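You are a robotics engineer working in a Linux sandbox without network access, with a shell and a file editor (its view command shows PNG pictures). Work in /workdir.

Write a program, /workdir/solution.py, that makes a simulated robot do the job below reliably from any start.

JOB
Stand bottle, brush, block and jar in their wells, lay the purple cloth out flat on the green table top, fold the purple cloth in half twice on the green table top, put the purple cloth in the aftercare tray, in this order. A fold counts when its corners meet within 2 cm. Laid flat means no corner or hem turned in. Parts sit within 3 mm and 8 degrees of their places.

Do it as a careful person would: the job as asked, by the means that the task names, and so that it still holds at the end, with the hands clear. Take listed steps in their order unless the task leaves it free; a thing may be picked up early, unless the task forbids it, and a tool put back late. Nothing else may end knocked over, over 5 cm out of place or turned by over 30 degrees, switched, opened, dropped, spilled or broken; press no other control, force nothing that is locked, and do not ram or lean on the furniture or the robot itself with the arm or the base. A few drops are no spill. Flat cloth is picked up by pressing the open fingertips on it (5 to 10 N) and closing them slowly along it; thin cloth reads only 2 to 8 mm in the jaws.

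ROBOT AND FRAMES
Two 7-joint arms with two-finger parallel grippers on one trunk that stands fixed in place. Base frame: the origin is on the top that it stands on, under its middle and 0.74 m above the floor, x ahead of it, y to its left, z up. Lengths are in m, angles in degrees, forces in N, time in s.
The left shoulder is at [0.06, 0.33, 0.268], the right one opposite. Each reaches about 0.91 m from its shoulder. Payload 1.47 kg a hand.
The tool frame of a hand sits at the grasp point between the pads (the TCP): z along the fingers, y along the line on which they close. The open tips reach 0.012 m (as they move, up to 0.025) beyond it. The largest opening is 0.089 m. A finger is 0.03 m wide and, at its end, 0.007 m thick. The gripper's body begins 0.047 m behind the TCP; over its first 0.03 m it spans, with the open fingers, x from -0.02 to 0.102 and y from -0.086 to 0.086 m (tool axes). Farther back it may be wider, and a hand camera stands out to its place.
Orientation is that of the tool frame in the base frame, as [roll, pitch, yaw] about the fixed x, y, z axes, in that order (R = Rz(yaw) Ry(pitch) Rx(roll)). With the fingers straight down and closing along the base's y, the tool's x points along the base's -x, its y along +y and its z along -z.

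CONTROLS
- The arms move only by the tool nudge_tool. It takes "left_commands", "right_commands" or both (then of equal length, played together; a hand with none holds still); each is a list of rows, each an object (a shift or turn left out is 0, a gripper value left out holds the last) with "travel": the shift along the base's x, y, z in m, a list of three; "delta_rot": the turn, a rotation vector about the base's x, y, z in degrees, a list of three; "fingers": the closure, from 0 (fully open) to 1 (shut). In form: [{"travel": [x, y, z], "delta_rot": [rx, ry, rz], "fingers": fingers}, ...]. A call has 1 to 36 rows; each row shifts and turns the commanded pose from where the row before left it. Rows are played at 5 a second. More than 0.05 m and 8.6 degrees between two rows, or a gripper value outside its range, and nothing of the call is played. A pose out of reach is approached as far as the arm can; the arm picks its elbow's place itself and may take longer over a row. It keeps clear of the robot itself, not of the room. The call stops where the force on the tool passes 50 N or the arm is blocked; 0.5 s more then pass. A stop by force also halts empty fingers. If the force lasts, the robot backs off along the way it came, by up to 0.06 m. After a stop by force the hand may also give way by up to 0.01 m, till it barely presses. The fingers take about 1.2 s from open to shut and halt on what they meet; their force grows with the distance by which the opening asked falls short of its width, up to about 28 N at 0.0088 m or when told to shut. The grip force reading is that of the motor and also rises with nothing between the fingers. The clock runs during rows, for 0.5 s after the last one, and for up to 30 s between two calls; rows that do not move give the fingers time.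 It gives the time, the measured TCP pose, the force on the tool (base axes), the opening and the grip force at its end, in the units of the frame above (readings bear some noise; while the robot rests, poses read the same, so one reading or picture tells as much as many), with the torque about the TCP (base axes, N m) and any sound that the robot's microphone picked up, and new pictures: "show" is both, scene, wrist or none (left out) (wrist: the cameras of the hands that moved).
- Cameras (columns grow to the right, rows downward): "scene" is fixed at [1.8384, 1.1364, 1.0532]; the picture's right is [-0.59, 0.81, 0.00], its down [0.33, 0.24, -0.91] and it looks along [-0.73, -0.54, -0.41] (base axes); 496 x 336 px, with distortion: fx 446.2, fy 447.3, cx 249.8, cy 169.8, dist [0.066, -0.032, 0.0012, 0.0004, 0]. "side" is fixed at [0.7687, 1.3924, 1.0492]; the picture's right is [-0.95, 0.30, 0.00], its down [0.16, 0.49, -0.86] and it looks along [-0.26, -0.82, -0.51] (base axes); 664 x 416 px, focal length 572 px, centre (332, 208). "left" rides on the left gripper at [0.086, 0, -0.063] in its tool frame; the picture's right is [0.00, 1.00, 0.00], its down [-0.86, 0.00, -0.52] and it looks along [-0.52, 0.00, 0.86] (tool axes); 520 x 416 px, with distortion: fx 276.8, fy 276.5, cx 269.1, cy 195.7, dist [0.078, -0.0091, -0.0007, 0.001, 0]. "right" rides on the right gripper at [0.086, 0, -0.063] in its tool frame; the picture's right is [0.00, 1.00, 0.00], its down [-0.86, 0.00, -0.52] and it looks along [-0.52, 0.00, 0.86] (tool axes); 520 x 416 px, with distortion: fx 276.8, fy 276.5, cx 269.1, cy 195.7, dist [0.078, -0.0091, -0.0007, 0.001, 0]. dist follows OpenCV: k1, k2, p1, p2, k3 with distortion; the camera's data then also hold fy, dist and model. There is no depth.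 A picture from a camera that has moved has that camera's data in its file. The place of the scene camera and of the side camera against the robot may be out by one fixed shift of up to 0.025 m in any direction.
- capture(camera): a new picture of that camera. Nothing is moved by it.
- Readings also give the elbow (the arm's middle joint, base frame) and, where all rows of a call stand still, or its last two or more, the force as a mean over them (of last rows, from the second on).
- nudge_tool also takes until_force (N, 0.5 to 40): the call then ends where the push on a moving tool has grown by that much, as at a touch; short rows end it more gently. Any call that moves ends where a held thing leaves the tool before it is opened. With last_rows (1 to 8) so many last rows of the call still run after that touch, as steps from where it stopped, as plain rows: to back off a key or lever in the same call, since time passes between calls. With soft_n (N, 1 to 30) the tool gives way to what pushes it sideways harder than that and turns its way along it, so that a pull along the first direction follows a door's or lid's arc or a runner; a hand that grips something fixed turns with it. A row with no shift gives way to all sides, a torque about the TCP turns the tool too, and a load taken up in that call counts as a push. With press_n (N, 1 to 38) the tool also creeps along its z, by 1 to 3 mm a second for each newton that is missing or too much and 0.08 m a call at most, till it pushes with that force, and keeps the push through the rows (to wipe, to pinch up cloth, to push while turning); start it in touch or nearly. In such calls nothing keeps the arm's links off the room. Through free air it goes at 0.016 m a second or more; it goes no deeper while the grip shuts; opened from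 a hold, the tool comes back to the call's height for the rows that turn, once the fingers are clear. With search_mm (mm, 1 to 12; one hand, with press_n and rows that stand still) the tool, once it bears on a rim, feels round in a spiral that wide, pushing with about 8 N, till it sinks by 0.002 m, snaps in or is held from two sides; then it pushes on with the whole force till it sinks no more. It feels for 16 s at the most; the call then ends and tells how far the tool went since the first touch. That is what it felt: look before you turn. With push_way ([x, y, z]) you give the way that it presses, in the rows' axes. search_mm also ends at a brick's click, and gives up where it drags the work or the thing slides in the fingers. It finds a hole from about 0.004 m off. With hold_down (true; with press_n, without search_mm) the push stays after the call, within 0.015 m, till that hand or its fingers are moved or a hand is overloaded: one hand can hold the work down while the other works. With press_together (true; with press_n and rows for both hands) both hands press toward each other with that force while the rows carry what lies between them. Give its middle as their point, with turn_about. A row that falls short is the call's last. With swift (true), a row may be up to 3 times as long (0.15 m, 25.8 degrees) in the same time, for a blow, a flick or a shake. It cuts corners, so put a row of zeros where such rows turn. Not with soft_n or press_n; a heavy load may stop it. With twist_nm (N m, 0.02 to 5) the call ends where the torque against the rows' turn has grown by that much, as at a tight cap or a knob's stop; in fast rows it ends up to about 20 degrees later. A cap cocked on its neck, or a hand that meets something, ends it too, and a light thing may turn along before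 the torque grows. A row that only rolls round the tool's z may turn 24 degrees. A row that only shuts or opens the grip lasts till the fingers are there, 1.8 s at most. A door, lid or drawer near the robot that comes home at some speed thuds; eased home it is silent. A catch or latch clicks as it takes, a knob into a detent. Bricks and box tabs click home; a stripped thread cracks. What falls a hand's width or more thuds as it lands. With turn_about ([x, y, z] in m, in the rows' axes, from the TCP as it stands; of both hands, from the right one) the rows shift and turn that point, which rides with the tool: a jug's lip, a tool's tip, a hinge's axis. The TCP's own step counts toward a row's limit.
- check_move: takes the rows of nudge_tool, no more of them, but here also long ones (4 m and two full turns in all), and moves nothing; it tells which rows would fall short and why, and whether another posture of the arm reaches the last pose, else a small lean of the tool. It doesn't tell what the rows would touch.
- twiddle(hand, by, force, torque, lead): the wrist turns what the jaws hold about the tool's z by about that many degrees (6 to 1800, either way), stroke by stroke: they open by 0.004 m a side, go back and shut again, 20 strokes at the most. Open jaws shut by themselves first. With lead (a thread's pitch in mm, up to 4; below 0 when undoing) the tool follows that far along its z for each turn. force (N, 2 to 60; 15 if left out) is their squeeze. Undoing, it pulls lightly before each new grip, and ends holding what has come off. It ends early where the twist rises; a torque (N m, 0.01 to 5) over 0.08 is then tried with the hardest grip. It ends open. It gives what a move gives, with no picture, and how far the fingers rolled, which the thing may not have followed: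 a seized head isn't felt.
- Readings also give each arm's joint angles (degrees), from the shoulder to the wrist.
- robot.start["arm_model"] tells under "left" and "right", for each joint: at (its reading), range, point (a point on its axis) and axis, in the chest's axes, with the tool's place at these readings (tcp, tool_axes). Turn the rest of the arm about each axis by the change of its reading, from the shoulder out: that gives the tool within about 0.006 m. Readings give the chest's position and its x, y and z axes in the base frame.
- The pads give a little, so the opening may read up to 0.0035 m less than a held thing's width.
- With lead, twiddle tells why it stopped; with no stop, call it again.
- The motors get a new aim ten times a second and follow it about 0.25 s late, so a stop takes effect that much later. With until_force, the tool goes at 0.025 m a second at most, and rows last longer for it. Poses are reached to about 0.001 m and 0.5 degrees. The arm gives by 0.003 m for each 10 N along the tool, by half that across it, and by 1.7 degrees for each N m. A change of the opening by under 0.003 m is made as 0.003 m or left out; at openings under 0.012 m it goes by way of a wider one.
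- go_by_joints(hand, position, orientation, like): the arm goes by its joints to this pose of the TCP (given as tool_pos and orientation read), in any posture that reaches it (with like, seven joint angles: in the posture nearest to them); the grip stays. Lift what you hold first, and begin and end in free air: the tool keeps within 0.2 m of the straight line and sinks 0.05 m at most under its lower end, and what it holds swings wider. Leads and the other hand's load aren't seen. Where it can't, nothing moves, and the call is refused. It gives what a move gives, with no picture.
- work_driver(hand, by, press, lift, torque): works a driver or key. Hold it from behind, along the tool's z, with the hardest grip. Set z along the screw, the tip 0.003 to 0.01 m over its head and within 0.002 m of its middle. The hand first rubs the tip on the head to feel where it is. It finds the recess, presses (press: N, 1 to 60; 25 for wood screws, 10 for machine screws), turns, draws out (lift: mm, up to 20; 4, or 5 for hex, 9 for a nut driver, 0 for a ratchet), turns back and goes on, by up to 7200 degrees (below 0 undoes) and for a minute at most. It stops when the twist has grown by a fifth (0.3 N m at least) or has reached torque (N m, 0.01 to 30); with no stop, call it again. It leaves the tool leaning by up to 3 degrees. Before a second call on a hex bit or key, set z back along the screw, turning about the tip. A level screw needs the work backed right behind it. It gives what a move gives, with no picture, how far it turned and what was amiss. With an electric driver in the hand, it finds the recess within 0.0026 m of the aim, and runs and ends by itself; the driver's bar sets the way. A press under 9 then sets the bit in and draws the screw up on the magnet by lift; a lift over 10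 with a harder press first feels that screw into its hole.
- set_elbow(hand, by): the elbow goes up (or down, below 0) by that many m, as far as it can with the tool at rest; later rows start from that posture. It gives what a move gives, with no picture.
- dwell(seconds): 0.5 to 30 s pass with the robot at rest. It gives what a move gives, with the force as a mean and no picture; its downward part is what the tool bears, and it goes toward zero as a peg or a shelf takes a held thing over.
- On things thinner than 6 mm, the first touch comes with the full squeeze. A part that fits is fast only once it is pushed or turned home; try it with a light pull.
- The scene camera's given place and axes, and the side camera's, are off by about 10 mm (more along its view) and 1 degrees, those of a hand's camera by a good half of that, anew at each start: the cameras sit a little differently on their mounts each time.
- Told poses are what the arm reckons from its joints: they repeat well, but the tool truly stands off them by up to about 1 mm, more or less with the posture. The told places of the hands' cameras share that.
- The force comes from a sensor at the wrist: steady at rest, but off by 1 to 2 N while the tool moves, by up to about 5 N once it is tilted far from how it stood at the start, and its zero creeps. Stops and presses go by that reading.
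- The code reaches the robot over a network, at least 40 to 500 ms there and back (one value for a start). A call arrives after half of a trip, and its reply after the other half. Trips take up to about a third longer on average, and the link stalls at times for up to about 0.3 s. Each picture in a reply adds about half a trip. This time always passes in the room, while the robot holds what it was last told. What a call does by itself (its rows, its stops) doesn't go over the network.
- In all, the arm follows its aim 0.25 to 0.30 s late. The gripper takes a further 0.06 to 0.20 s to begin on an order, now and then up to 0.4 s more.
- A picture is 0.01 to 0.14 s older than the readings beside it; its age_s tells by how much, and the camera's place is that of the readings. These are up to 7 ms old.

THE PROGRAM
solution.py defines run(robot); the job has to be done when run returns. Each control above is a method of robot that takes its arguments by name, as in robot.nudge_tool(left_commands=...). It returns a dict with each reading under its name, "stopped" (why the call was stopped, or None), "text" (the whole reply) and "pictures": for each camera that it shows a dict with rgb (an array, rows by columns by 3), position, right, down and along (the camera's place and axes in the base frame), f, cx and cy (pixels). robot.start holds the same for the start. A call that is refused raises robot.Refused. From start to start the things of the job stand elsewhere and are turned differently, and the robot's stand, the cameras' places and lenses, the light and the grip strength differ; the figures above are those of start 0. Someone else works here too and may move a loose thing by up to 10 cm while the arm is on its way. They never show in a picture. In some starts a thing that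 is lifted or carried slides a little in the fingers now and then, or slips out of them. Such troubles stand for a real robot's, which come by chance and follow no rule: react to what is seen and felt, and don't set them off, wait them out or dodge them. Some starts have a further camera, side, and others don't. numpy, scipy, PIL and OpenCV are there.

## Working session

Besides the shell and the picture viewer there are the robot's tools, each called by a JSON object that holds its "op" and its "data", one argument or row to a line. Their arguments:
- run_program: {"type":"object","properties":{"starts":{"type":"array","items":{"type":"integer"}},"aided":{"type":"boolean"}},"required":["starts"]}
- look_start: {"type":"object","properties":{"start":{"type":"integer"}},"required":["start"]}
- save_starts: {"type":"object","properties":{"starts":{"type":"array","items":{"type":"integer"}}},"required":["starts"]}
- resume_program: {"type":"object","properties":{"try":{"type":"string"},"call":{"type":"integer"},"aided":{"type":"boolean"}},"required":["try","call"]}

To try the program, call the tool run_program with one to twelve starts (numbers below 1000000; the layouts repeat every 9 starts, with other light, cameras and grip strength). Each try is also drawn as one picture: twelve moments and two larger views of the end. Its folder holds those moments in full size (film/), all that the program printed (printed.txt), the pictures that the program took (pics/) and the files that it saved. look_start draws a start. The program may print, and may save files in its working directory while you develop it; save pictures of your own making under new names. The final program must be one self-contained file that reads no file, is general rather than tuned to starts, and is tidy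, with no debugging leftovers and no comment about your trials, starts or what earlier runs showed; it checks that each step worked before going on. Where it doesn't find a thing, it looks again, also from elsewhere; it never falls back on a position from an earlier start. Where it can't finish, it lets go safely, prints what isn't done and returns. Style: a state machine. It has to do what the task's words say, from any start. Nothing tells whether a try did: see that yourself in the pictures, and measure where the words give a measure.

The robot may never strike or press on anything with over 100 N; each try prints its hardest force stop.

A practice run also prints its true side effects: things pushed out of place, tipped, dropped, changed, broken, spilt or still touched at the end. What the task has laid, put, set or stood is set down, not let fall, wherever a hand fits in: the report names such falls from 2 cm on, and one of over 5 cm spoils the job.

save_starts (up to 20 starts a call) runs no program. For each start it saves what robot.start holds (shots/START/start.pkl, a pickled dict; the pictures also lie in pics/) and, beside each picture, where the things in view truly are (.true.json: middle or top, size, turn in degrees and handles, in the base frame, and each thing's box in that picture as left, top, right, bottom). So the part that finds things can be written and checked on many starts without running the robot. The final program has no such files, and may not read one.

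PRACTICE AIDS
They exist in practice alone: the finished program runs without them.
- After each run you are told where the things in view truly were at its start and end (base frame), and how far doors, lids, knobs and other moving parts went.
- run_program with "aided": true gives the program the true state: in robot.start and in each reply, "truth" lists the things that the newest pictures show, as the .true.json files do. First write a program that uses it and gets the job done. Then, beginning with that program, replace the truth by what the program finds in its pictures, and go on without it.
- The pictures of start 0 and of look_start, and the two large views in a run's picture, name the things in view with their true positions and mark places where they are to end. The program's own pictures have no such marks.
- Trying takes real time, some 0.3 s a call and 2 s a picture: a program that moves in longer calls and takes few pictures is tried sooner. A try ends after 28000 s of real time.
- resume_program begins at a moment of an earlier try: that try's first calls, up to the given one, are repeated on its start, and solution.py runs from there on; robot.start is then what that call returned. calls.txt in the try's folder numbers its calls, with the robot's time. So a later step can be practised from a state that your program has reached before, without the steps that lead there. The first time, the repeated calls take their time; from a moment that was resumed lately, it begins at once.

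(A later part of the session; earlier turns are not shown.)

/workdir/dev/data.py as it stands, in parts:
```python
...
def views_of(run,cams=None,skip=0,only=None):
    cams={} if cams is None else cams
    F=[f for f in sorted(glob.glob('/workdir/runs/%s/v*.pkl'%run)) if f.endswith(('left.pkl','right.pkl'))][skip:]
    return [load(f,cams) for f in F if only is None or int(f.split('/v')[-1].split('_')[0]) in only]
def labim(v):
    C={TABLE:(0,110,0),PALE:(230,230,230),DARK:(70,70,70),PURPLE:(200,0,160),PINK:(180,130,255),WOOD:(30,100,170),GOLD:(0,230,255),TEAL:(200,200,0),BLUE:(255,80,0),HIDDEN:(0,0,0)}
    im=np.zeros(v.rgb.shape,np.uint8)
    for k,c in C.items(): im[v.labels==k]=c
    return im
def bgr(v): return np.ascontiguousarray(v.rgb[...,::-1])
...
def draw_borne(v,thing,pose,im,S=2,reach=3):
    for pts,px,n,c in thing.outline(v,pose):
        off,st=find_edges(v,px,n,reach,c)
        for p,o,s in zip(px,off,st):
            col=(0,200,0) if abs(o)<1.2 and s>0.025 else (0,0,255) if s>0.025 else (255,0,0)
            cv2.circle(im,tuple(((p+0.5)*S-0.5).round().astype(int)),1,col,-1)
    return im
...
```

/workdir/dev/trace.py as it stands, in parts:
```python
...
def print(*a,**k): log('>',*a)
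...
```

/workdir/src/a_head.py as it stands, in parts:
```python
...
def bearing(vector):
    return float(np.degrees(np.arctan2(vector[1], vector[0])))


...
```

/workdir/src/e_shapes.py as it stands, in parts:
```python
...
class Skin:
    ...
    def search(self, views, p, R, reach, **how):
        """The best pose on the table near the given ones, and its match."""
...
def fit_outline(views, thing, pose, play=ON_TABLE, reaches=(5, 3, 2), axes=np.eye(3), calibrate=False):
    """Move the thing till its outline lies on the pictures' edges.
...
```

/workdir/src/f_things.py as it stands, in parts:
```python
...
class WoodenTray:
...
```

```bash
cd /workdir && cat src/f_things.py src/g_plan.py src/l_scene.py
```

```text
# ---------------------------------------------------------------- the things of the job

def rectangle(half_x, half_y, z):
    return block_points((-half_x, half_x), (-half_y, half_y), (z,))


def frame_points(half_x, half_y, z):
    """Points along the sides of a level rectangle."""
    xs, ys = np.linspace(-half_x, half_x, 7), np.linspace(-half_y, half_y, 5)
    return np.vstack([block_points(xs, (-half_y, half_y), (z,)), block_points((-half_x, half_x), ys, (z,))])


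def circle(radius, z, count):
    return np.array([radius * heading(angle) + z * UP for angle in np.arange(count) * 360 / count])


class WoodenTray:
    size = (0.33, 0.2, 0.018)
    floor = 0.006
    body = np.vstack([rectangle(0.1647, 0.1, 0), rectangle(0.1652, 0.1005, 0.0163)])
    skin = Skin.of((frame_points(0.155, 0.09, 0.012), UP, WOOD), (frame_points(0.08, 0.04, floor), UP, WOOD),
                   (frame_points(0.178, 0.113, floor), UP, TABLE))

    @classmethod
    def outline(cls, view, pose):
        return visible_samples(view, pose, rim_of(view, pose, cls.body), (1, 0, -1), PURPLE)

    @classmethod
    def search(cls, views):
        around = block_points((-0.04, 0, 0.04), (-0.04, 0, 0.04), (0,))
        spots = (blobs(views, WOOD, cls.floor, 1)[:, None] + around).reshape(-1, 3)
        return cls.skin.search(views, *poses_around(spots, cls.floor * UP, np.eye(3), 15), 0.02, covers=PURPLE)


class Tray:
    """The aftercare tray; its x axis points from the wells to the cloth's compartment."""
    size = (0.258, 0.194, 0.028)
    floor, insert_top = 0.004, 0.0258
    wells_x, compartment_x = -0.092, 0.032
    body = np.vstack([rectangle(0.1255, 0.0935, 0), rectangle(0.1272, 0.0952, 0.003),
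                      rectangle(0.1292, 0.0971, 0.0253), rectangle(0.128, 0.0959, 0.028)])
    skin = Skin.of((block_points((-0.119, -0.065), np.linspace(-0.085, 0.085, 9), (insert_top,)), UP, DARK),
                   (frame_points(0.075, 0.08, 0.016) + (0.04, 0, 0), UP, PALE),
                   (frame_points(0.14, 0.108, 0.014), UP, TABLE))

    @classmethod
    def outline(cls, view, pose):
        """The tray against the table, the dark insert against the tray, and the wells' mouths."""
        eye, (back, front), half = pose.local(view.pose.p), (cls.wells_x - 0.032, cls.wells_x + 0.032), 0.092
        rear, left, right = np.where([eye[0] < back, eye[1] > half, eye[1] < -half], 0.0272, cls.insert_top)
        foot = cls.floor if eye[0] > front else cls.insert_top
        insert = np.array([(back, -half, rear), (back, half, rear), (back, half, left), (front, half, left),
                           (front, half, foot), (front, -half, foot), (front, -half, right), (back, -half, right)])
        covers = PURPLE | PINK | TEAL | GOLD | WOOD
        samples = (visible_samples(view, pose, rim_of(view, pose, cls.body), (1, -1, 0), covers)
                   + visible_samples(view, pose, insert, (-1, -1, -1), covers,
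                                     inside=[rim_of(view, pose, rectangle(0.127, 0.095, 0.0272))]))
        for part in PARTS:
            mouth, bottom = (rim_of(view, pose, part.well + (cls.wells_x, part.well_y, z))
                             for z in (cls.insert_top, cls.floor))
            samples += visible_samples(view, pose, mouth, (1, 1, 1), covers, inside=[bottom])
            samples += visible_samples(view, pose, mouth, (-1, -1, -1), covers, outside=[bottom])
        return samples

    @classmethod
    def boxes(cls, pose):
        """The insert and the compartment's three outer walls."""
        walls = [((-0.0945, 0), (0.069, 0.194)), ((0.1265, 0), (0.005, 0.194)),
                 ((0, -0.0945), (0.258, 0.005)), ((0, 0.0945), (0.258, 0.005))]
        return [Box(pose @ Pose(at_height(at, 0), np.eye(3)), (*size, cls.size[2])) for at, size in walls]

    @classmethod
    def search(cls, views):
        anchor = np.array([cls.wells_x, 0, cls.insert_top])
        spots = blobs(views, DARK, cls.insert_top, 2)
        return cls.skin.search(views, *poses_around(spots, anchor, np.eye(3), 10), 0.015, covers=PURPLE)


class Part:
    """A part; its frame has the origin in the middle of its foot and z along its axis.

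    It is told by its `mark`, a colour and the height at which that is seen.  The fingertips
    grip it from `grip_from` upward.  `well` is the outline of its well.
    """

    def __init__(self, name, size, skin, well, mark, well_y, grip_from):
        self.name, self.size, self.skin, self.well = name, size, skin, well
        self.mark, self.well_y, self.grip_from = mark, well_y, grip_from
        x, y, z = size
        self.corners = block_points((-x / 2, 0, x / 2), (-y / 2, 0, y / 2), np.linspace(0, z, 4))

    def seat(self, tray):
        return tray @ Pose(np.array([Tray.wells_x, self.well_y, Tray.floor]), np.eye(3))

    def search(self, views, floor=0.0, within=over_table):
        """The best fit, standing or lying on the floor at that height, if any is convincing."""
        colours, along = self.mark
        around = block_points((-0.01, 0, 0.01), (-0.01, 0, 0.01), (0,))
        rests = [(np.eye(3), along, 0.0), (turn((1, 0, 0), 90), self.size[1] / 2, 0.1)]
        rests += [] if self.round else [(turn((0, 1, 0), 90), self.size[0] / 2, 0.1)]
        best = (0.0, None)
        for rest, height, doubt in rests:
            spots = (blobs(views, colours, floor + height, 6, within)[:, None] + around).reshape(-1, 3)
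            step = 360 if self.round and not doubt else 15
            pose, match = self.skin.search(views, *poses_around(spots, along * UP, rest, step), 0.006, unseen=0.45)
            fit = match > 0.35 and fit_outline(views, self, pose, reaches=(6, 4, 3, 2))
            if fit and fit.count > 25 and fit.support > 0.5 and match + fit.support - doubt > max(best[0], 1.15):
                best = (match + fit.support - doubt, fit.pose)
        return best[1]


class RoundPart(Part):
    """A turned part, from convex `pieces` of (z, radius) and `bands` of (z, z, slope, colours), in mm."""
    round = True

    def __init__(self, name, pieces, bands, top, well_radius, **rest):
        self.bodies = [np.vstack([circle(r / 1000, z / 1000, 40) for z, r in piece]) for piece in pieces]
        profile = np.vstack(pieces) / 1000
        height, radius = profile.max(0)
        patches = [(circle(0.6 * profile[-1, 1], height, 8), UP, top)]
        patches += [(circle(np.interp(z / 1000, *profile.T), z / 1000, 10), circle(1, slope, 10), colours)
                    for *ends, slope, colours in bands for z in ends]
        super().__init__(name, (2 * radius, 2 * radius, height), Skin.of(*patches),
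                         circle(well_radius / 1000, 0, 40), **rest)

    def box(self, pose):
        return Box(pose, self.size, self.size[0] / 2)

    def outline(self, view, pose):
        rims = [rim_of(view, pose, body) for body in self.bodies]
        return [line for k, rim in enumerate(rims)
                for line in visible_samples(view, pose, rim, None, outside=rims[:k] + rims[k + 1:])]


class Block(Part):
    """The buffing block: pink all round, but for its two broad grey faces."""
    round = False

    def __init__(self, name, **rest):
        xs, ys, zs = (-0.01, 0, 0.01), (-0.004, 0.004), (0.01, 0.03, 0.05)
        ends = [(block_points(xs, ys, (z,)), side * UP, PINK) for z, side in ((0.06, 1), (0, -1))]
        sides = [(block_points((0.015 * side,), ys, zs), (side, 0, 0), PINK) for side in (-1, 1)]
        faces = [(block_points(xs, (0.008 * side,), zs), (0, side, 0), GREY) for side in (-1, 1)]
        super().__init__(name, (0.03, 0.016, 0.06), Skin.of(*ends, *sides, *faces),
                         rectangle(0.016, 0.009, 0), **rest)

    def box(self, pose):
        return Box(pose, self.size)

    def outline(self, view, pose):
        eye, xs, zs = pose.local(view.pose.p), (-0.0148, 0.0148), (0.0005, 0.0582)
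        body = block_points(xs, (-0.008, 0.008), zs)
        pink = [rim_of(view, pose, body[body[:, axis] == end]) for axis, ends in ((0, xs), (2, zs))
                for end, side in zip(ends, (-1, 1)) if side * (eye[axis] - end) > 0.02]
        lines = visible_samples(view, pose, rim_of(view, pose, body), None, outside=pink)
        return lines + [line for k, rim in enumerate(pink) for line in
                        visible_samples(view, pose, rim, (1, -1, 0), outside=pink[:k] + pink[k + 1:])]


@dataclass(frozen=True, eq=False)
class Portion:
    """A thing of which only the outline inside a box, in its own frame, is to count."""
    thing: object
    low: tuple = (-1, -1, -1)
    high: tuple = (1, 1, 1)

    def outline(self, view, pose):
        return [(points[kept], pixels[kept], normals[kept], contrast)
                for points, pixels, normals, contrast in self.thing.outline(view, pose)
                for kept in [((points > self.low) & (points < self.high)).all(1)] if kept.any()]


PARTS = (
    RoundPart("bottle", [[(0, 14), (2, 15), (55, 15), (61, 9)], [(61, 8.8), (79, 8.8)]],
              [(4, 12, 0, TEAL), (26, 44, 0, GREY), (54, 58, 0.7, TEAL), (66, 75, 0, GREY)], GREY, 16.1,
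              mark=(TEAL, 0.05), well_y=-0.0677, grip_from=0.031),
    RoundPart("brush", [[(0, 8.5), (2, 9.4), (38, 9.9), (52, 9.2)], [(52, 9), (68, 10.8), (76, 8)]],
              [(6, 36, 0, WOOD), (60, 70, 0, GREY)], GREY, 10.8,
              mark=(WOOD, 0.03), well_y=-0.0252, grip_from=0.036),
    Block("block", mark=(PINK, 0.055), well_y=0.012, grip_from=0.031),
    RoundPart("jar", [[(0, 20), (30, 20.4), (42, 20.4)]],
              [(8, 22, 0, GREY | TABLE), (34, 39, 0.3, GOLD | WOOD)], GOLD | WOOD | PALE, 21.2,
              mark=(GOLD | WOOD, 0.04), well_y=0.0615, grip_from=0.0275),
)


# ---------------------------------------------------------------- planning a part's transfer

@dataclass(frozen=True, eq=False)
class Transfer:
    """How the right hand takes a part from `pick` to `place`."""
    pick: Pose
    place: Pose
    grasp: Pose
    width: float
    way: list = field(default_factory=list)
    posture: np.ndarray = None

    @property
    def hover(self):
        return self.pick.raised(max(0.065, 0.115 - self.pick.p[2]))


def grasp_on(part, yaw, tilt):
    """The hand's pose on an upright part, in the part's frame, and the part's width there."""
    R = hand_axes(yaw, tilt)
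    width = part.size[1] if abs(R[1, 1]) > 0.5 else part.size[0]
    fingertip = finger_points(width)[:5].mean(0) * UP
    lowest = (finger_points(width) @ R.T)[:, 2].min()
    pad = R @ (fingertip - 0.008 * UP)
    return Pose(np.array([-pad[0], -pad[1], part.grip_from - lowest]), R), width


def carrying_way(start, end, grasp, part, width, obstacles):
    """Waypoints from above one place to above another: low where there is room, else over the top."""
    def raised_to(pose, foot_z):
        return pose.raised(foot_z - (pose @ grasp.inverse()).apply(part.corners)[:, 2].min())

    def room(way):
        poses = sample_path(way)
        load = np.vstack([(pose @ grasp.inverse()).apply(part.corners) for pose in poses])
        return min([hand_clearance(poses, width, obstacles)] + [b.distance(load).min() for b in obstacles])

    first, last = raised_to(start, 0.04), raised_to(end, 0.04)
    enough = min(0.01, room([first, first]) - 0.001, room([last, last]) - 0.001)
    middle = first.toward(last, 0.5)
    ways = [[first, last]] + [[first, middle.shifted(reach * heading(angle)), last]
                              for reach in (0.05, 0.1) for angle in range(0, 360, 45)]
    over = [raised_to(start, 0.095), raised_to(end, 0.095)]
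    return next((way for way in ways if room(way) > enough), [first, *over, last])


def stands(pose):
    return pose.R[2, 2] > 0.9


def facings(part, pose, goal, yaw):
    """Poses that look the same as the part's, and what turning the part from each would cost."""
    if not part.round:
        flips = [Pose(0 * UP, np.eye(3)), Pose(part.size[2] * UP, turn((1, 0, 0), 180))]
        alike = [pose @ flip @ Pose(0 * UP, turn(UP, spin)) for flip in flips for spin in (0, 180)]
        return [(facing, np.linalg.norm(facing.turn_to(goal)) / 120) for facing in alike]
    if stands(pose):
        return [(Pose(pose.p, turn(UP, spin) @ goal.R), abs(spin) / 120)
                for spin in (0, -20, 20, -45, 45, -70, 70, -90, 90)]
    alike = [Pose(pose.p, pose.R @ turn(UP, side - yaw)) for side in (-90, 90)]
    return [(facing, np.linalg.norm(facing.turn_to(goal)) / 120) for facing in alike]


def plan_transfer(rig, part, pose, goal, obstacles):
    """Choose a grasp and an arm posture that suit both where the part is and its well."""
    def gap(at, opening):
        return hand_clearance([at, at.raised(0.03)], opening, obstacles)

    options = []
    tilts = (0, -15, 15, -30, 30, 42) if stands(pose) else (-42, -35, 48, 55)
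    for yaw, tilt in itertools.product(range(0, 360, 15 if part.round else 90), tilts):
        grasp, width = grasp_on(part, yaw, tilt)
        place_gap = gap(goal @ grasp, width + 0.008)
        for facing, effort in facings(part, pose, goal, yaw) if place_gap > 0.002 else ():
            pick = facing @ grasp
            if pick.R[2, 2] > -0.5 or abs(pick.R[2, 1]) > 0.2:
                continue
            pick = pick.raised(max(0, 0.002 - pick.apply(finger_points(width))[:, 2].min()))
            pick_gap, held = gap(pick, width + 0.016), facing.inverse() @ pick
            if pick_gap > 0.002:
                cost = (abs(tilt + 3) / 30 + effort + 60 * max(0, 0.014 - pick_gap)
                        + 150 * max(0, 0.012 - place_gap) + abs(wrap(yaw - 240)) / 400)
                options.append((cost, Transfer(pick, goal @ held, held, width)))
    return choose_transfer(rig, part, options, obstacles)


def choose_transfer(rig, part, options, obstacles):
    """The cheapest option that the arm can carry out with a margin."""
    arm, known, best = rig.arms["right"], {}, (np.inf, None)

    def margin_at(pose):
        key = (*pose.p.round(3), *pose.R.round(1).ravel())
        if key not in known:
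            known[key] = np.max(arm.margin(arm.postures(pose, 60)), initial=-1.0)
        return known[key]

    for cost, option in sorted(options, key=lambda entry: entry[0]):
        if cost > best[0] - 0.3:
            break
        if any(cost + tightness(margin_at(pose)) > best[0] - 0.3 for pose in (option.place, option.pick)):
            continue
        way = carrying_way(option.pick, option.place, option.grasp, part, option.width, obstacles)
        above = option.hover.raised(max(0, rig.HIGH - option.hover.p[2]))
        posture, margin = rig.best_posture(
            "right", [above, option.pick, *way, option.place, option.place.raised(0.1)])
        if cost + tightness(margin) < best[0]:
            best = cost + tightness(margin), replace(option, way=way, posture=posture)
    if best[1] is None:
        raise Trouble(f"no clear way to move the {part.name}")
    return best[1]


def tightness(margin):
    return np.inf if margin < 0.002 else 100 * max(0.0, 0.025 - margin)


# ---------------------------------------------------------------- what stands where

class Scene:
    """Where the trays and the parts were last seen."""

    def __init__(self):
        self.tray = self.board = None
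        self.edge = TABLE_X[1]
        self.loose = {}
        self.seated = set()

    def parts(self):
        return {**self.loose, **{part: part.seat(self.tray) for part in self.seated}}

    def obstacles(self, but=None):
        boxes = (Tray.boxes(self.tray) if self.tray else []) + ([Box(self.board, WoodenTray.size)] if self.board else [])
        return boxes + [part.box(pose) for part, pose in self.parts().items() if part is not but]

    def clear_of_parts(self, views, but=None, also=()):
        bodies = [pose.apply(part.corners) for part, pose in self.parts().items() if part is not but]
        return [view.without(bodies + list(also)) for view in views]

    def update_tray(self, views, also=()):
        """Refit the aftercare tray, or find it anew; say whether it was seen."""
        fit = fit_outline(self.clear_of_parts(views, also=also), Tray, self.tray, reaches=(10, 6, 3, 2))
        if not (fit.support > 0.6 and fit.count > 50):
            pose, match = Tray.search(views)
            fit = match > 0.5 and fit_outline(views, Tray, pose, reaches=(12, 8, 5, 3, 2))
            if not (fit and fit.support > 0.6 and fit.count > 120):
                return False
        self.tray = fit.pose
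        return True

    def update_board(self, views):
        pose, match = WoodenTray.search(views)
        fit = match > 0.7 and fit_outline(views, WoodenTray, pose, reaches=(10, 6, 3, 2))
        if fit and fit.support > 0.75 and fit.count > 80:
            self.board = fit.pose

    def update_edge(self, views):
        fit = fit_outline(views, TableEdge, Pose(np.array([self.edge, -0.13, 0]), np.eye(3)),
                          (0.01, 0, 0, 0, 0, 0), (16, 8, 4, 2))
        print('edge', fit.support, fit.count, fit.pose.p[0])
        if fit.support > 0.7 and fit.count > 25:
            self.edge = fit.pose.p[0]

    def sits_in_well(self, views, part):
        """Whether the views show the part standing on the floor of its well."""
        seat, proud = part.seat(self.tray), Tray.insert_top
        fit = fit_outline(views, Portion(part, low=(-1, -1, proud)), seat, (0.002, 0.002, 0.003, 0, 0, 2), (4, 3, 2))
        match = part.skin.above(proud).match(views, seat.p[None], seat.R[None], unseen=0.5)[0]
        print('sits', part.name, round(fit.support, 2), round(match, 2), (fit.pose.p - seat.p).round(4))
        return match > 0.45 and fit.support > 0.4 and (np.abs(fit.pose.p - seat.p) < (0.005, 0.005, 0.011)).all()

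    def find_part(self, views, part):
        """Look for a loose part on the table, then in and on the tray; note and return its pose."""
        others = [pose.apply(other.corners) for other, pose in self.parts().items() if other is not part]
        views = [view.without(others + [self.board.apply(WoodenTray.body)]) for view in views]

        def over(low, high):
            return lambda p: (np.abs(self.tray.local(p)[:, :2] - ((low + high) / 2, 0)) < ((high - low) / 2, 0.095)).all(1)

        for floor, within in ((0.0, lambda p: over_table(p) & ~over(-0.128, 0.128)(p)),
                              (Tray.floor, over(-0.06, 0.128)), (Tray.insert_top, over(-0.128, -0.06))):
            pose = part.search(views, floor, within)
            if pose:
                self.loose[part] = pose
                return pose
        return None

    def update_wells(self, views):
        self.seated = {part for part in PARTS if self.sits_in_well(views, part)}
        self.loose = {}

    def find_parts(self, views):
        """Find the loose parts, those of unique colour first; return the ones not seen."""
        self.loose = {}
        bottle, brush, block, jar = PARTS
        return [part for part in (bottle, block, jar, brush)
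                if part not in self.seated and not self.find_part(views, part)]

    def well_in_view(self, view, part, held):
        """The part's seat, by the edges round its well, where the camera's errors are the held part's."""
        middle = np.array([Tray.wells_x, part.well_y, Tray.insert_top])
        views = self.clear_of_parts([view], also=[held.apply(part.corners)])
        near = Portion(Tray, middle - (0.04, 0.05, 0.01), middle + (0.04, 0.05, 0.002))
        fit = fit_outline(views, near, self.tray, (0.001, 0.001, 0, 0, 0, 0), (3, 2))
        print('well', round(fit.support, 2), fit.count, fit.pose.p - self.tray.p)
        return part.seat(fit.pose if fit.support > 0.6 else self.tray)


def pose_in_hand(view, part, expected):
    """The held part's pose in the tool frame, free to have slid or turned between the pads."""
    level = hand_axes(bearing(view.tool.R[:, 1]) - 90)
    fits = [fit_outline([view.between_fingers()], part, view.tool @ expected,
                        (0.003, 0.0005, 0.006, 0, 4, 0), reaches, level)
            for reaches in ((6, 4, 2), (30, 20, 12, 7, 4, 2))]
    print('in hand', [round(fit.support, 2) for fit in fits])
    return view.tool.inverse() @ (fits[1] if fits[1].support > fits[0].support + 0.1 else fits[0]).pose


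def foot_in_view(view, part, expected):
    """The held part's pose, shifted sideways till its foot lies on the picture's edges."""
    fit = fit_outline([view.between_fingers()], Portion(part, high=(1, 1, 0.02)), expected,
                      (0.0015, 0.0015, 0, 0, 0, 0), (6, 4, 2))
    print('foot', round(fit.support, 2), fit.count, fit.pose.p - expected.p)
    return fit.pose if fit.support > 0.6 else expected
```

```bash
cd /workdir && cat src/h_cloth.py src/i_fold.py; cat dev/data.py dev/j.sh dev/c.sh dev/g.sh dev/build.py; ls dev
```

```text
# ---------------------------------------------------------------- the cloth's outline

CLOTH_SIDE = 0.277
BLUR = 0.004  # what the rounding of its corners in a picture takes off a side


@dataclass(frozen=True, eq=False)
class Patch:
    """The cloth as one picture shows it: its outline on the table, counterclockwise, 2 mm a point."""
    outline: np.ndarray
    whole: bool

    @staticmethod
    def seen_in(view, z=0.002):
        purple = cv2.morphologyEx((view.labels == PURPLE).astype(np.uint8), cv2.MORPH_OPEN, np.ones((3, 3)))
        mask = cv2.dilate(purple, np.ones((5, 5))) & (view.tint[..., 1] > 0.22)
        mask = cv2.resize(cv2.GaussianBlur(mask * 255.0, (0, 0), 0.7), None, fx=2, fy=2) > 110
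        contours = cv2.findContours(mask.astype(np.uint8), cv2.RETR_EXTERNAL, cv2.CHAIN_APPROX_NONE)[0]
        for contour in sorted(contours, key=cv2.contourArea, reverse=True)[:3]:
            pixels = contour[:, 0] / 2 - 0.25
            ring = view.on_plane(np.vstack([pixels, pixels[:1]]), z) * (1, 1, 0)
            area = cv2.contourArea(ring[:, :2].astype(np.float32), oriented=True)
            if abs(area) > 0.003 and over_table(ring).mean() > 0.3:
                ring = ndimage.gaussian_filter1d(ring[::int(np.sign(area))], 1.5, axis=0, mode="wrap")
                run = np.r_[0, np.cumsum(np.linalg.norm(np.diff(ring, axis=0), axis=1))]
                outline = np.stack([np.interp(np.arange(0, run[-1], 0.002), run, axis) for axis in ring.T], 1)
                near = pixels[:, None] + block_points((-4, 4), (-4, 4), (0,))[:, :2]
                return Patch(outline, not (view.label_at(near) == HIDDEN).any())
        return None

    @property
    def area(self):
        return cv2.contourArea(self.outline[:, :2].astype(np.float32))

    @property
    def middle(self):
        return (self.outline.min(0) + self.outline.max(0)) / 2

    @property
    def corners(self):
        """The outermost points toward the near right, far right, far left and near left."""
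        angle = wrap(cv2.minAreaRect(self.outline[:, :2].astype(np.float32))[2], 90)
        diagonals = np.array([heading(angle + k) for k in (-135, -45, 45, 135)])
        return self.outline[(self.outline @ diagonals.T).argmax(0)]

    @property
    def sides(self):
        """The lengths of the right, far, left and near side."""
        return np.linalg.norm(np.roll(self.corners, -1, 0) - self.corners, axis=1)

    def covers(self, points):
        """How far inside the outline each point lies."""
        ring = self.outline[:, :2].astype(np.float32)
        return np.array([cv2.pointPolygonTest(ring, (float(x), float(y)), True) for x, y, _ in points])

    def is_rectangle(self, length, width, tolerance):
        """Whether it is an even rectangle of that length along x and that width, with all its corners."""
        corners = self.corners
        diagonals = np.linalg.norm(corners[:2] - corners[2:], axis=1)
        quad = cv2.contourArea(corners[:, :2].astype(np.float32))
        length, width = length - BLUR, width - BLUR
        return (np.abs(self.sides - (length, width, length, width)).max() < tolerance
                and np.abs(diagonals - np.hypot(length, width)).max() < 1.3 * tolerance
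                and abs(self.area - quad) < tolerance * (length + width) / 2)

    def hems(self, facing):
        """Pairs of corners with a whole side of the cloth between them, the likeliest first.

        A side is likelier the cleaner it is, and the more it looks along `facing`.
        Going from the first corner to the second, the cloth lies on the right.
        """
        ring = self.outline
        back, ahead = unit(np.roll(ring, 10, 0) - ring), unit(np.roll(ring, -10, 0) - ring)
        sharp = np.sum(back * ahead, 1) - 2 * (np.cross(ahead, back)[:, 2] < 0)
        tips = np.flatnonzero((sharp == ndimage.maximum_filter1d(sharp, 17, mode="wrap")) & (sharp > -0.65))
        found = []
        for i, j in itertools.permutations(tips, 2):
            edge = np.roll(ring, -i, 0)[:(j - i) % len(ring) + 1]
            length, inward = np.linalg.norm(ring[j] - ring[i]), np.cross(UP, unit(ring[j] - ring[i]))
            flaw = (abs(length - CLOTH_SIDE) + 0.5 * np.abs((edge - ring[i]) @ inward).max()
                    + 0.015 * (abs(sharp[i]) + abs(sharp[j])) + 0.008 * (1 + inward @ facing))
            if flaw < 0.09 and 0.17 < length < CLOTH_SIDE + 0.015:
                found.append((flaw, ring[j], ring[i]))
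        print('hems', [(round(f, 3), a[:2].round(3).tolist(), b[:2].round(3).tolist()) for f, a, b in sorted(found, key=lambda entry: entry[0])[:3]])
        return [ends for _, *ends in sorted(found, key=lambda entry: entry[0])]


class TableEdge:
    """The table's far edge, along the y axis of its pose."""

    @staticmethod
    def outline(view, pose):
        return Portion(TableEdge.Top, low=(-0.001, -0.2, -1), high=(1, 0.2, 1)).outline(view, pose)

    class Top:
        @staticmethod
        def outline(view, pose):
            return visible_samples(view, pose, rectangle(0.05, 0.21, 0)[[0, 1, 3, 2]] - (0.05, 0, 0), (1, 1, 1), PURPLE)


# ---------------------------------------------------------------- ways of the hands with the cloth

TIP = 0.0255
HEM_PINCH = 0.036


def tips_at(point, R):
    """The pose that puts the shut fingertips at the point."""
    return Pose(np.asarray(point, float) - TIP * R[:, 2], R)


def bar_paths(bars, first, yaws):
    """Each hand's poses at the ends of a bar, given as rows of (middle, bearing, roll, length).

    The hand `first` has the end from which the bearing runs; the roll points the fingers to its right.
    """
    second = HANDS[1 - HANDS.index(first)]
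    return {hand: [tips_at(middle + end * length / 2 * heading(angle),
                           turn(heading(angle), -roll) @ hand_axes(angle + yaw))
                   for middle, angle, roll, length in bars]
            for hand, end, yaw in zip((first, second), (-1, 1), yaws)}


def ways_to_hold(bars, firsts=("left",)):
    """The paths for a bar, with each hand's camera facing either way along it."""
    return (bar_paths(bars, first, yaws) for first in firsts for yaws in ((180, 180), (0, 180), (180, 0), (0, 0)))


def flat_spot(obstacles, edge):
    """Where the cloth can be swept out with the most room at its sides, and that room."""
    half = CLOTH_SIDE / 2
    border = block_points(np.linspace(-half - 0.05, half, 34), (-half, half), (0.005,))
    best = (-np.inf, None, 0.0)
    for y, yaw in itertools.product(np.arange(-0.22, -0.03, 0.003), range(-12, 13, 2)):
        reach = half * (np.cos(np.radians(yaw)) + abs(np.sin(np.radians(yaw))))
        spot = Pose(np.array([edge - 0.018 - reach, y, 0]), turn(UP, yaw))
        room = min(box.distance(spot.apply(border)).min() for box in obstacles)
        merit = min(room, 0.035) - 0.0007 * abs(yaw) - 0.05 * abs(y + 0.13)
        best = max(best, (merit, spot, room), key=lambda entry: entry[0])
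    return best[1:]


def laying_bars(a, b, spot):
    """From a pinch at the ends of the hem a-b, up till the cloth hangs free, and out over the table's edge."""
    inward = np.cross(unit(b - a), UP)
    middle, span = (a + b) / 2 + (0.004 + HEM_PINCH / 2) * inward, np.linalg.norm(b - a) - 0.022
    end = bearing(spot.R[:, 0]) - 90
    twist = wrap(bearing(b - a) - end)
    twist = twist if abs(twist) < 115 else wrap(twist + 180)
    pinch = [(middle + z * UP, end + twist, 0, span) for z in (0.15, 0.012)]
    lift = [(middle + 0.02 * inward + 0.05 * UP, end + twist, 0),
            (0.7 * spot.apply((0, 0, 0.2)) + 0.3 * at_height(middle, 0.2), end + 0.75 * twist, 0),
            (spot.apply((-0.02, 0, 0.28)), end + 0.2 * twist, 15)]
    sweep = [(-0.09, 0.28, 28), (-0.165, 0.26, 35), (-0.129, 0.215, 32), (-0.009, 0.12, 15),
             (0.091, 0.04, 0), (0.172, 0.01, 0)]
    return pinch + [(*bar, span - 0.004) for bar in lift + [(spot.apply((u, 0, z)), end, roll) for u, z, roll in sweep]]


def pulling_bars(left, right, spot):
    """From fingertips on the near corners of a cloth that overhangs the far edge, back to the spot."""
    span, start = np.linalg.norm(right - left) - 0.044, bearing(right - left)
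    middle = (left + right) / 2 + 0.013 * heading(start + 90)
    return ([(middle + z * UP, start, 0, span) for z in (0.15, 0.012, 0.001)]
            + [(spot.apply((0.013 - CLOTH_SIDE / 2, 0, 0.001)), bearing(spot.R[:, 0]) - 90, 0, span + 0.002)])


def halving_bars(near, far, crease):
    """From a pinch at both ends of the cloth's middle line, up, and out toward the left to the crease's place."""
    middle, start, span = (near + far) / 2, bearing(far - near), np.linalg.norm(far - near) - 0.022
    lift = [(middle + z * UP, start, 0, span) for z in (0.15, 0.012, 0.15)]
    sweep = [(-0.215, 0.145, 12), (-0.21, 0.118, 20), (-0.16, 0.1, 25), (-0.07, 0.045, 25),
             (-0.01, 0.015, 25), (0, 0.005, 25)]
    return lift + [(crease + (0, y, z), 0, roll, span) for y, z, roll in sweep]


SCOOP_ROLL, SCOOP_LEAN, OVERHANG = 32, 13, 0.014


def scoop_pose(point, hand, roll, opening):
    """The pose, leaning off the other hand, that puts the inner edge of the far fingertip at the point."""
    R = turn((0, 1, 0), roll) @ hand_axes(270 if hand == "left" else 90, -SCOOP_LEAN)
    outward = R[:, 1] * np.sign(R[0, 1])
    return Pose(point - (tip_reach(opening) + 0.0015) * R[:, 2] - opening / 2 * outward, R)


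def page_turn(hand, far, near, edge):
    """Poses that rise under the hem that overhangs the edge at `far`, shut on it, and turn it over onto `near`."""
    brink = np.array([edge, far[1], 0])
    scoop = [(0.03, 0.17), (0.03, 0.02), (0.03, -0.031), (0.007, -0.031), (0.003, -0.004), (-0.001, 0.007), (-0.005, 0.009)]
    come = [scoop_pose(brink + (x, 0, z), hand, SCOOP_ROLL - 14 * (z > 0.1), MAX_OPENING) for x, z in scoop]
    shut = [scoop_pose(brink + (-0.005 - 0.008 * share ** 2, 0, 0.009), hand, SCOOP_ROLL,
                       MAX_OPENING + share * (0.003 - MAX_OPENING)) for share in np.linspace(0, 1, 9)[1:]]
    held = brink + (-0.013, 0, 0.009)
    laid = near + (far[0] - edge + 0.016, 0, 0.017)
    arc = [scoop_pose(held + share * (laid - held) + z * UP, hand, SCOOP_ROLL - (SCOOP_ROLL + 5) * min(1, 1.4 * share), 0.003)
           for share, z in ((0.15, 0.035), (0.35, 0.072), (0.55, 0.08), (0.75, 0.058), (0.92, 0.022), (1, 0))]
    return come, shut, arc


PACKET_PINCH = 0.044


def stowing_way(crease, outward, tray):
    """From a pinch at the folded cloth's crease, up till it hangs, over the tray's rim and down into it."""
    grip = crease - (0.004 + PACKET_PINCH / 2) * outward
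    lift = [tips_at(grip + u * outward + z * UP, hand_axes(bearing(outward) + 90))
            for u, z in ((0, 0.025), (-0.02, 0.05), (-0.06, 0.14))]
    return lift + [tips_at(tray.apply((Tray.compartment_x + u, 0, z)), hand_axes(bearing(tray.R[:, 0]) + 90))
                   for u, z in ((-0.06, 0.14), (-0.065, 0.1), (-0.045, 0.078), (0, 0.04), (0.026, 0.014))]

exec(open('/workdir/dev/off.py').read())
sys.path.insert(0,'/workdir/dev')
from mont import mont
def load(f,cams):
    v=pickle.load(open(f,'rb'));h=v['cam'];r=v['last']
    tool=Pose(np.array(r[h+'_tool_pos'],float),Rotation.from_euler('xyz',r[h+'_orientation'],degrees=True).as_matrix())
    cams.setdefault(h,None)
    if cams[h] is None: cams[h]=Camera(v['pic'],tool)
    w=View(v['pic'],cams[h],tool,r[h+'_grip_width']);w.truth=v['truth'];w.hand=h;w.tag=v['tag'];w.n=v['n'];w.file=f
    return w
def views_of(run,cams=None,skip=0,only=None):
    cams={} if cams is None else cams
    F=[f for f in sorted(glob.glob('/workdir/runs/%s/v*.pkl'%run)) if f.endswith(('left.pkl','right.pkl'))][skip:]
    return [load(f,cams) for f in F if only is None or int(f.split('/v')[-1].split('_')[0]) in only]
def labim(v):
    C={TABLE:(0,110,0),PALE:(230,230,230),DARK:(70,70,70),PURPLE:(200,0,160),PINK:(180,130,255),WOOD:(30,100,170),GOLD:(0,230,255),TEAL:(200,200,0),BLUE:(255,80,0),HIDDEN:(0,0,0)}
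    im=np.zeros(v.rgb.shape,np.uint8)
    for k,c in C.items(): im[v.labels==k]=c
    return im
def bgr(v): return np.ascontiguousarray(v.rgb[...,::-1])
def draw(v,thing,pose,im=None,col=(0,0,255),S=1):
    if im is None: im=cv2.resize(bgr(v),None,fx=S,fy=S,interpolation=cv2.INTER_CUBIC)
    for pts,px,n,c in thing.outline(v,pose):
        for p in px: cv2.circle(im,tuple(((p+0.5)*S-0.5).round().astype(int)),0 if S<3 else 1,col,-1)
    return im
def perr(pose,truth,per=360): return np.r_[(pose.p-truth.p)[:2]*1000,wrap(bearing(pose.R[:,0])-bearing(truth.R[:,0]),per)].round(1)
def calibrated(run,only=None,hand='right'):
    cams={}
    V=views_of(run,cams,only=only and set(only)|set(range(0,14)))
    S=[v for v in V if v.hand==hand and v.tag=='SURVEY'][:2]
    thing=Tray if hand=='right' else WoodenTray
    pose,m=thing.search(S);fit=fit_outline(S,thing,pose,reaches=(24,16,10,6,4,3,2),calibrate=True)
    return {v.n:v for v in V},fit
def draw_borne(v,thing,pose,im,S=2,reach=3):
    for pts,px,n,c in thing.outline(v,pose):
        off,st=find_edges(v,px,n,reach,c)
        for p,o,s in zip(px,off,st):
            col=(0,200,0) if abs(o)<1.2 and s>0.025 else (0,0,255) if s>0.025 else (255,0,0)
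            cv2.circle(im,tuple(((p+0.5)*S-0.5).round().astype(int)),1,col,-1)
    return im
def big(v,S=2): return cv2.resize(bgr(v),None,fx=S,fy=S,interpolation=cv2.INTER_CUBIC)
def draw_patch(v,c,S=2,z=0.002):
    im=big(v,S)
    for p in v.project(c.outline+z*UP)[::2]: cv2.circle(im,tuple(((p+0.5)*S-0.5).round().astype(int)),1,(0,0,255),-1)
    for p in v.project(c.corners+z*UP): cv2.circle(im,tuple(((p+0.5)*S-0.5).round().astype(int)),6,(0,255,255),1)
    return im
def job_at(run,n=None,hand='right'):
    """A Job whose rig stands as at capture n of the run, with the true trays."""
    F=sorted(glob.glob('/workdir/runs/%s/v*.pkl'%run))
    f=F[-1] if n is None else [f for f in F if int(f.split('/v')[-1].split('_')[0])==n][0]
    d=pickle.load(open(f,'rb'));j=Job(Fake(0));j.rig.reading=d['last'];j.rig.aim={h:j.rig.pose(h) for h in HANDS}
    for g in F[:F.index(f)+1]:
        T=pickle.load(open(g,'rb'))['truth'] or []
        j.scene.tray=tr_pose(T,'aftercare tray') or j.scene.tray
        for t in T:
            if 'tray' in t['name'] and t['name']!='aftercare tray' and 'centre' in t: j.scene.board=tr_pose(T,t['name'])
    j.scene.seated=set(PARTS);j.scene.edge=0.544
    j.view=load(f,{});j.cloth=Patch.seen_in(j.view)
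    return j
#!/bin/bash
cd /workdir; echo "PAR=dict($1)" > tmp/par.py; shift; python3 dev/build.py tmp/par.py dev/log.py dev/truth.py dev/trace.py "$@"; python3 -c "import ast;ast.parse(open('solution.py').read())"
#!/bin/bash
cd /workdir; dev/g.sh $1 '^> [A-Z_]+:|STATE (LAY|PULL|SHIFT|FOLD|DRAW|MAKE|STOW|CHECK_T|FINI)|Traceback|Error|REFUSED|^> (cloth|pair|pinched|scooped|TRUE cloth)' ${2:-190} | sed 's/np.float64//g; s/{.left.: array.*//'
#!/bin/bash
# g.sh RUN grep [width]
cd /workdir; for r in runs/$1_*; do echo "== $r"; grep -E "$2" $r/log.txt | sed 's/ q\[[^]]*\]//g' | cut -c1-${3:-150}; done
import sys,glob
s=''.join(open(f).read() for f in sorted(glob.glob('/workdir/src/*.py')))
for f in sys.argv[1:]: s+='\n\n'+open(f).read()
open('/workdir/solution.py','w').write(s.rstrip()+'\n')
b.sh
base0.py
build.py
c.sh
cam0.py
cl.py
clothlib.py
data.py
evalp.py
fm.py
g.sh
geo.py
j.sh
kin0.py
last.sh
log.py
mont.py
multi.sh
off.py
sheet.py
sub.py
t_c1.py
t_c2.py
t_c3.py
t_c4.py
t_c5.py
t_c6.py
t_c7.py
t_e1.py
t_e2.py
t_f1.py
t_f2.py
t_f3.py
t_f4.py
t_f5.py
t_f6.py
t_g1.py
t_g2.py
t_p1.py
t_parts.py
t_s1.py
trace.py
truth.py
zoom.py
```

```bash
cd /workdir && cat dev/off.py dev/log.py dev/truth.py dev/trace.py dev/mont.py; cat > tmp/s1.py <<'E'
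exec(open('/workdir/dev/data.py').read())
ims=[]
for run in ('062_start31','062_start33'):
    V=views_of(run,only={2,3,4,5,6,7,8})
    S=[v for v in V if v.hand=='left'][:2]
    print([v.n for v in S])
    pose,m=WoodenTray.search(S);print(run,pose.p,bearing(pose.R[:,0]),m,[ (t['name'],t.get('centre'),t.get('turn')) for t in S[0].truth if 'tray' in t['name']])
    fit=fit_outline(S,WoodenTray,pose,reaches=(24,16,10,6,4,3,2),calibrate=True);print(fit.support,fit.count,fit.pose.p,S[0].camera.mount)
    for v in S:
        ims+=[draw_borne(v,WoodenTray,fit.pose,bgr(v),1),labim(v)]
cv2.imwrite('tmp/m.png',np.vstack([np.hstack(ims[:4]),np.hstack(ims[4:])]))
E
python3 tmp/s1.py
```

```text
import sys,glob,pickle,time
exec(''.join(open(f).read() for f in sorted(glob.glob('/workdir/src/*.py'))))
exec(open('/workdir/dev/truth.py').read())
class Fake:
    Refused=Exception
    def __init__(s,n=0): s.start=pickle.load(open('/workdir/shots/%d/start.pkl'%n,'rb'))
np.set_printoptions(precision=3,suppress=True,linewidth=170)
import pickle,time,sys
LOG=open('log.txt','w')
def log(*a):
    LOG.write(" ".join(map(str,a))+"\n");LOG.flush()
class Logged:
    def __init__(s,robot):
        s._r=robot;s.start=dict(robot.start);s.Refused=robot.Refused;s.truth=robot.start.get('truth');s.n=0;s.last=robot.start;s.tag=''
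        if 'arm_model' not in s.start or 'left' not in s.start['pictures'] or 'right' not in s.start['pictures']:
            s.start['pictures']={h:robot.capture(camera=h)['pictures'][h] for h in HANDS}
            s.start['arm_model']=pickle.load(open('/workdir/shots/0/start.pkl','rb'))['arm_model']
    def __getattr__(s,name):
        def call(**k):
            s.n+=1
            try: r=getattr(s._r,name)(**k)
            except s.Refused as e:
                log('  REFUSED',name,e,{a:np.round(b,3).tolist() for a,b in k.items() if a in('position','like')}); raise
            s.truth=r.get('truth') or s.truth
            if 'time_s' in r: s.last=r
            if name=='capture':
                pickle.dump(dict(pic=r['pictures'][k['camera']],cam=k['camera'],truth=s.truth,last={a:b for a,b in s.last.items() if a not in('pictures','text')},tag=s.tag,n=s.n),open('v%03d_%s.pkl'%(s.n,k['camera']),'wb'))
                log('  #%d capture'%s.n,k['camera'],s.tag)
            elif name=='check_move': log('  check',r['text'][:300])
            else:
                hs=[k['hand']] if 'hand' in k else [h for h in HANDS if h+'_commands' in k]
                o={a:b for a,b in k.items() if a not in('left_commands','right_commands','position','orientation','hand','like')}
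                log('  #%d %.0fs %s'%(s.n,r['time_s'],name[:5]),o or '',*['%s p%s F%s w%.4f q%s'%(h[0],r[h+'_tool_pos'],r[h+'_force'],r[h+'_grip_width'],[round(x) for x in r[h+'_joint angles']]) for h in hs],('STOP '+r['stopped'].split(';')[0]) if r['stopped'] else '',r['text'].split('time_s')[0].strip() if not r['stopped'] else '',*[l for l in r['text'].split('\n') if 'sound' in l or 'heard' in l])
            return r
        return call
NAMES={'bottle':'chain wash bottle','brush':'chain brush','block':'buffing block','jar':'polish jar'}
def tr_get(truth,name):
    for t in truth:
        if t['name']==name and 'centre' in t: return t
def tr_pose(truth,name):
    t=tr_get(truth,NAMES.get(name,name))
    if t is None: return None
    return Pose(np.array([*t['centre'][:2],t['foot_top_z'][0]]),turn(UP,t['yaw']-90))
# dev wrapper: logs states, prints and calls into log.txt
import builtins,traceback
np.set_printoptions(precision=4,suppress=True,linewidth=200)
def print(*a,**k): log('>',*a)
_step=Job.step
def step(self,state):
    self.rig.robot.tag=state.name;t=time.process_time()
    log('STATE',state.name,self.rig.reading.get('time_s'),'n',self.rig.robot.n)
    if state.name in PAR.get('stop',()): return State.DONE
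    r=_step(self,state)
    T=self.rig.robot.truth;c=T and tr_get(T,'purple cloth')
    if c and state.name in('FIND_CLOTH','CHECK_TRAY'):
        C=np.array(c['own_corners']);D=np.linalg.norm(C[:,None]-C,axis=-1)
        log('> TRUE cloth',(C*1000).round().astype(int).tolist(),'dist',(D[np.triu_indices(4,1)]*1000).round().astype(int).tolist(),{k:v for k,v in c.items() if 'open' in k})
    if time.process_time()-t>3: log('  cpu %.1f'%(time.process_time()-t))
    return r
Job.step=step
def run(robot):
    try: Job(Logged(robot)).run()
    except Exception: log(traceback.format_exc())
_seat=Scene.well_in_view
def well_in_view(self,view,part,held):
    r=_seat(self,view,part,held);T=LOGGED[0].truth
    if T and tr_pose(T,part.name) and tr_pose(T,'aftercare tray'):
        t=tr_pose(T,part.name).p-part.seat(tr_pose(T,'aftercare tray')).p
        log('> TRUE',part.name,'err of held-seat (mm)',(1e3*((held.p-r.p)-t)).round(1))
    return r
Scene.well_in_view=well_in_view
LOGGED=[]
def run(robot):
    try: LOGGED.append(Logged(robot));j=Job(LOGGED[0]);j.folds=PAR.get('folds');j.run()
    except Exception: log(traceback.format_exc())
_play=Rig.play
def play(self,rows,**o):
    r=_play(self,rows,**o)
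    if self.robot.tag in PAR.get('film',()) and min(self.pose(h).p[2] for h in rows)<PAR.get('filmz',0.1):
        for h in rows: self.robot.capture(camera=h)
        c=self.robot.truth and tr_get(self.robot.truth,'purple cloth')
        if c: log('  corners',(np.array(c['own_corners'])*1000).round().astype(int).tolist())
    return r
Rig.play=play
import sys,cv2,numpy as np
def mont(ims,cols,out,scale=1):
    h=max(i.shape[0] for i in ims);w=max(i.shape[1] for i in ims)
    ims=[cv2.copyMakeBorder(i,0,h-i.shape[0],0,w-i.shape[1],0) for i in ims]
    while len(ims)%cols: ims.append(np.zeros_like(ims[0]))
    m=np.vstack([np.hstack(ims[i:i+cols]) for i in range(0,len(ims),cols)])
    if scale!=1: m=cv2.resize(m,None,fx=scale,fy=scale,interpolation=cv2.INTER_AREA if scale<1 else cv2.INTER_CUBIC)
    cv2.imwrite(out,m)
if __name__=='__main__':
    ims=[]
    for f in sys.argv[4:]:
        i=cv2.imread(f); cv2.putText(i,'/'.join(f.split('/')[1::2])[:-4],(4,14),0,0.45,(0,0,255),1); ims.append(i)
    mont(ims,int(sys.argv[2]),sys.argv[1],float(sys.argv[3]))
[2, 6]
062_start31 [0.27  0.123 0.   ] 2.612098208084486 0.9160378237306592 [('aftercare tray', [0.339, -0.39, 0.014], None), ('aftercare tray', None, None), ('wooden tray', [0.271, 0.138, 0.009], None)]
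0.761744966442953 298 [0.267 0.14  0.   ] [ 0.01   0.002  0.003 -0.348 -0.409  1.477]
[2, 6]
062_start33 [0.277 0.1   0.   ] 159.47806263729345 0.8646562981011392 [('aftercare tray', [0.378, -0.397, 0.014], None), ('aftercare tray', None, None), ('wooden tray', [0.277, 0.115, 0.009], None)]
0.9614243323442137 337 [0.277 0.115 0.   ] [ 0.005 -0.001  0.019 -0.369  0.494 -0.347]
```

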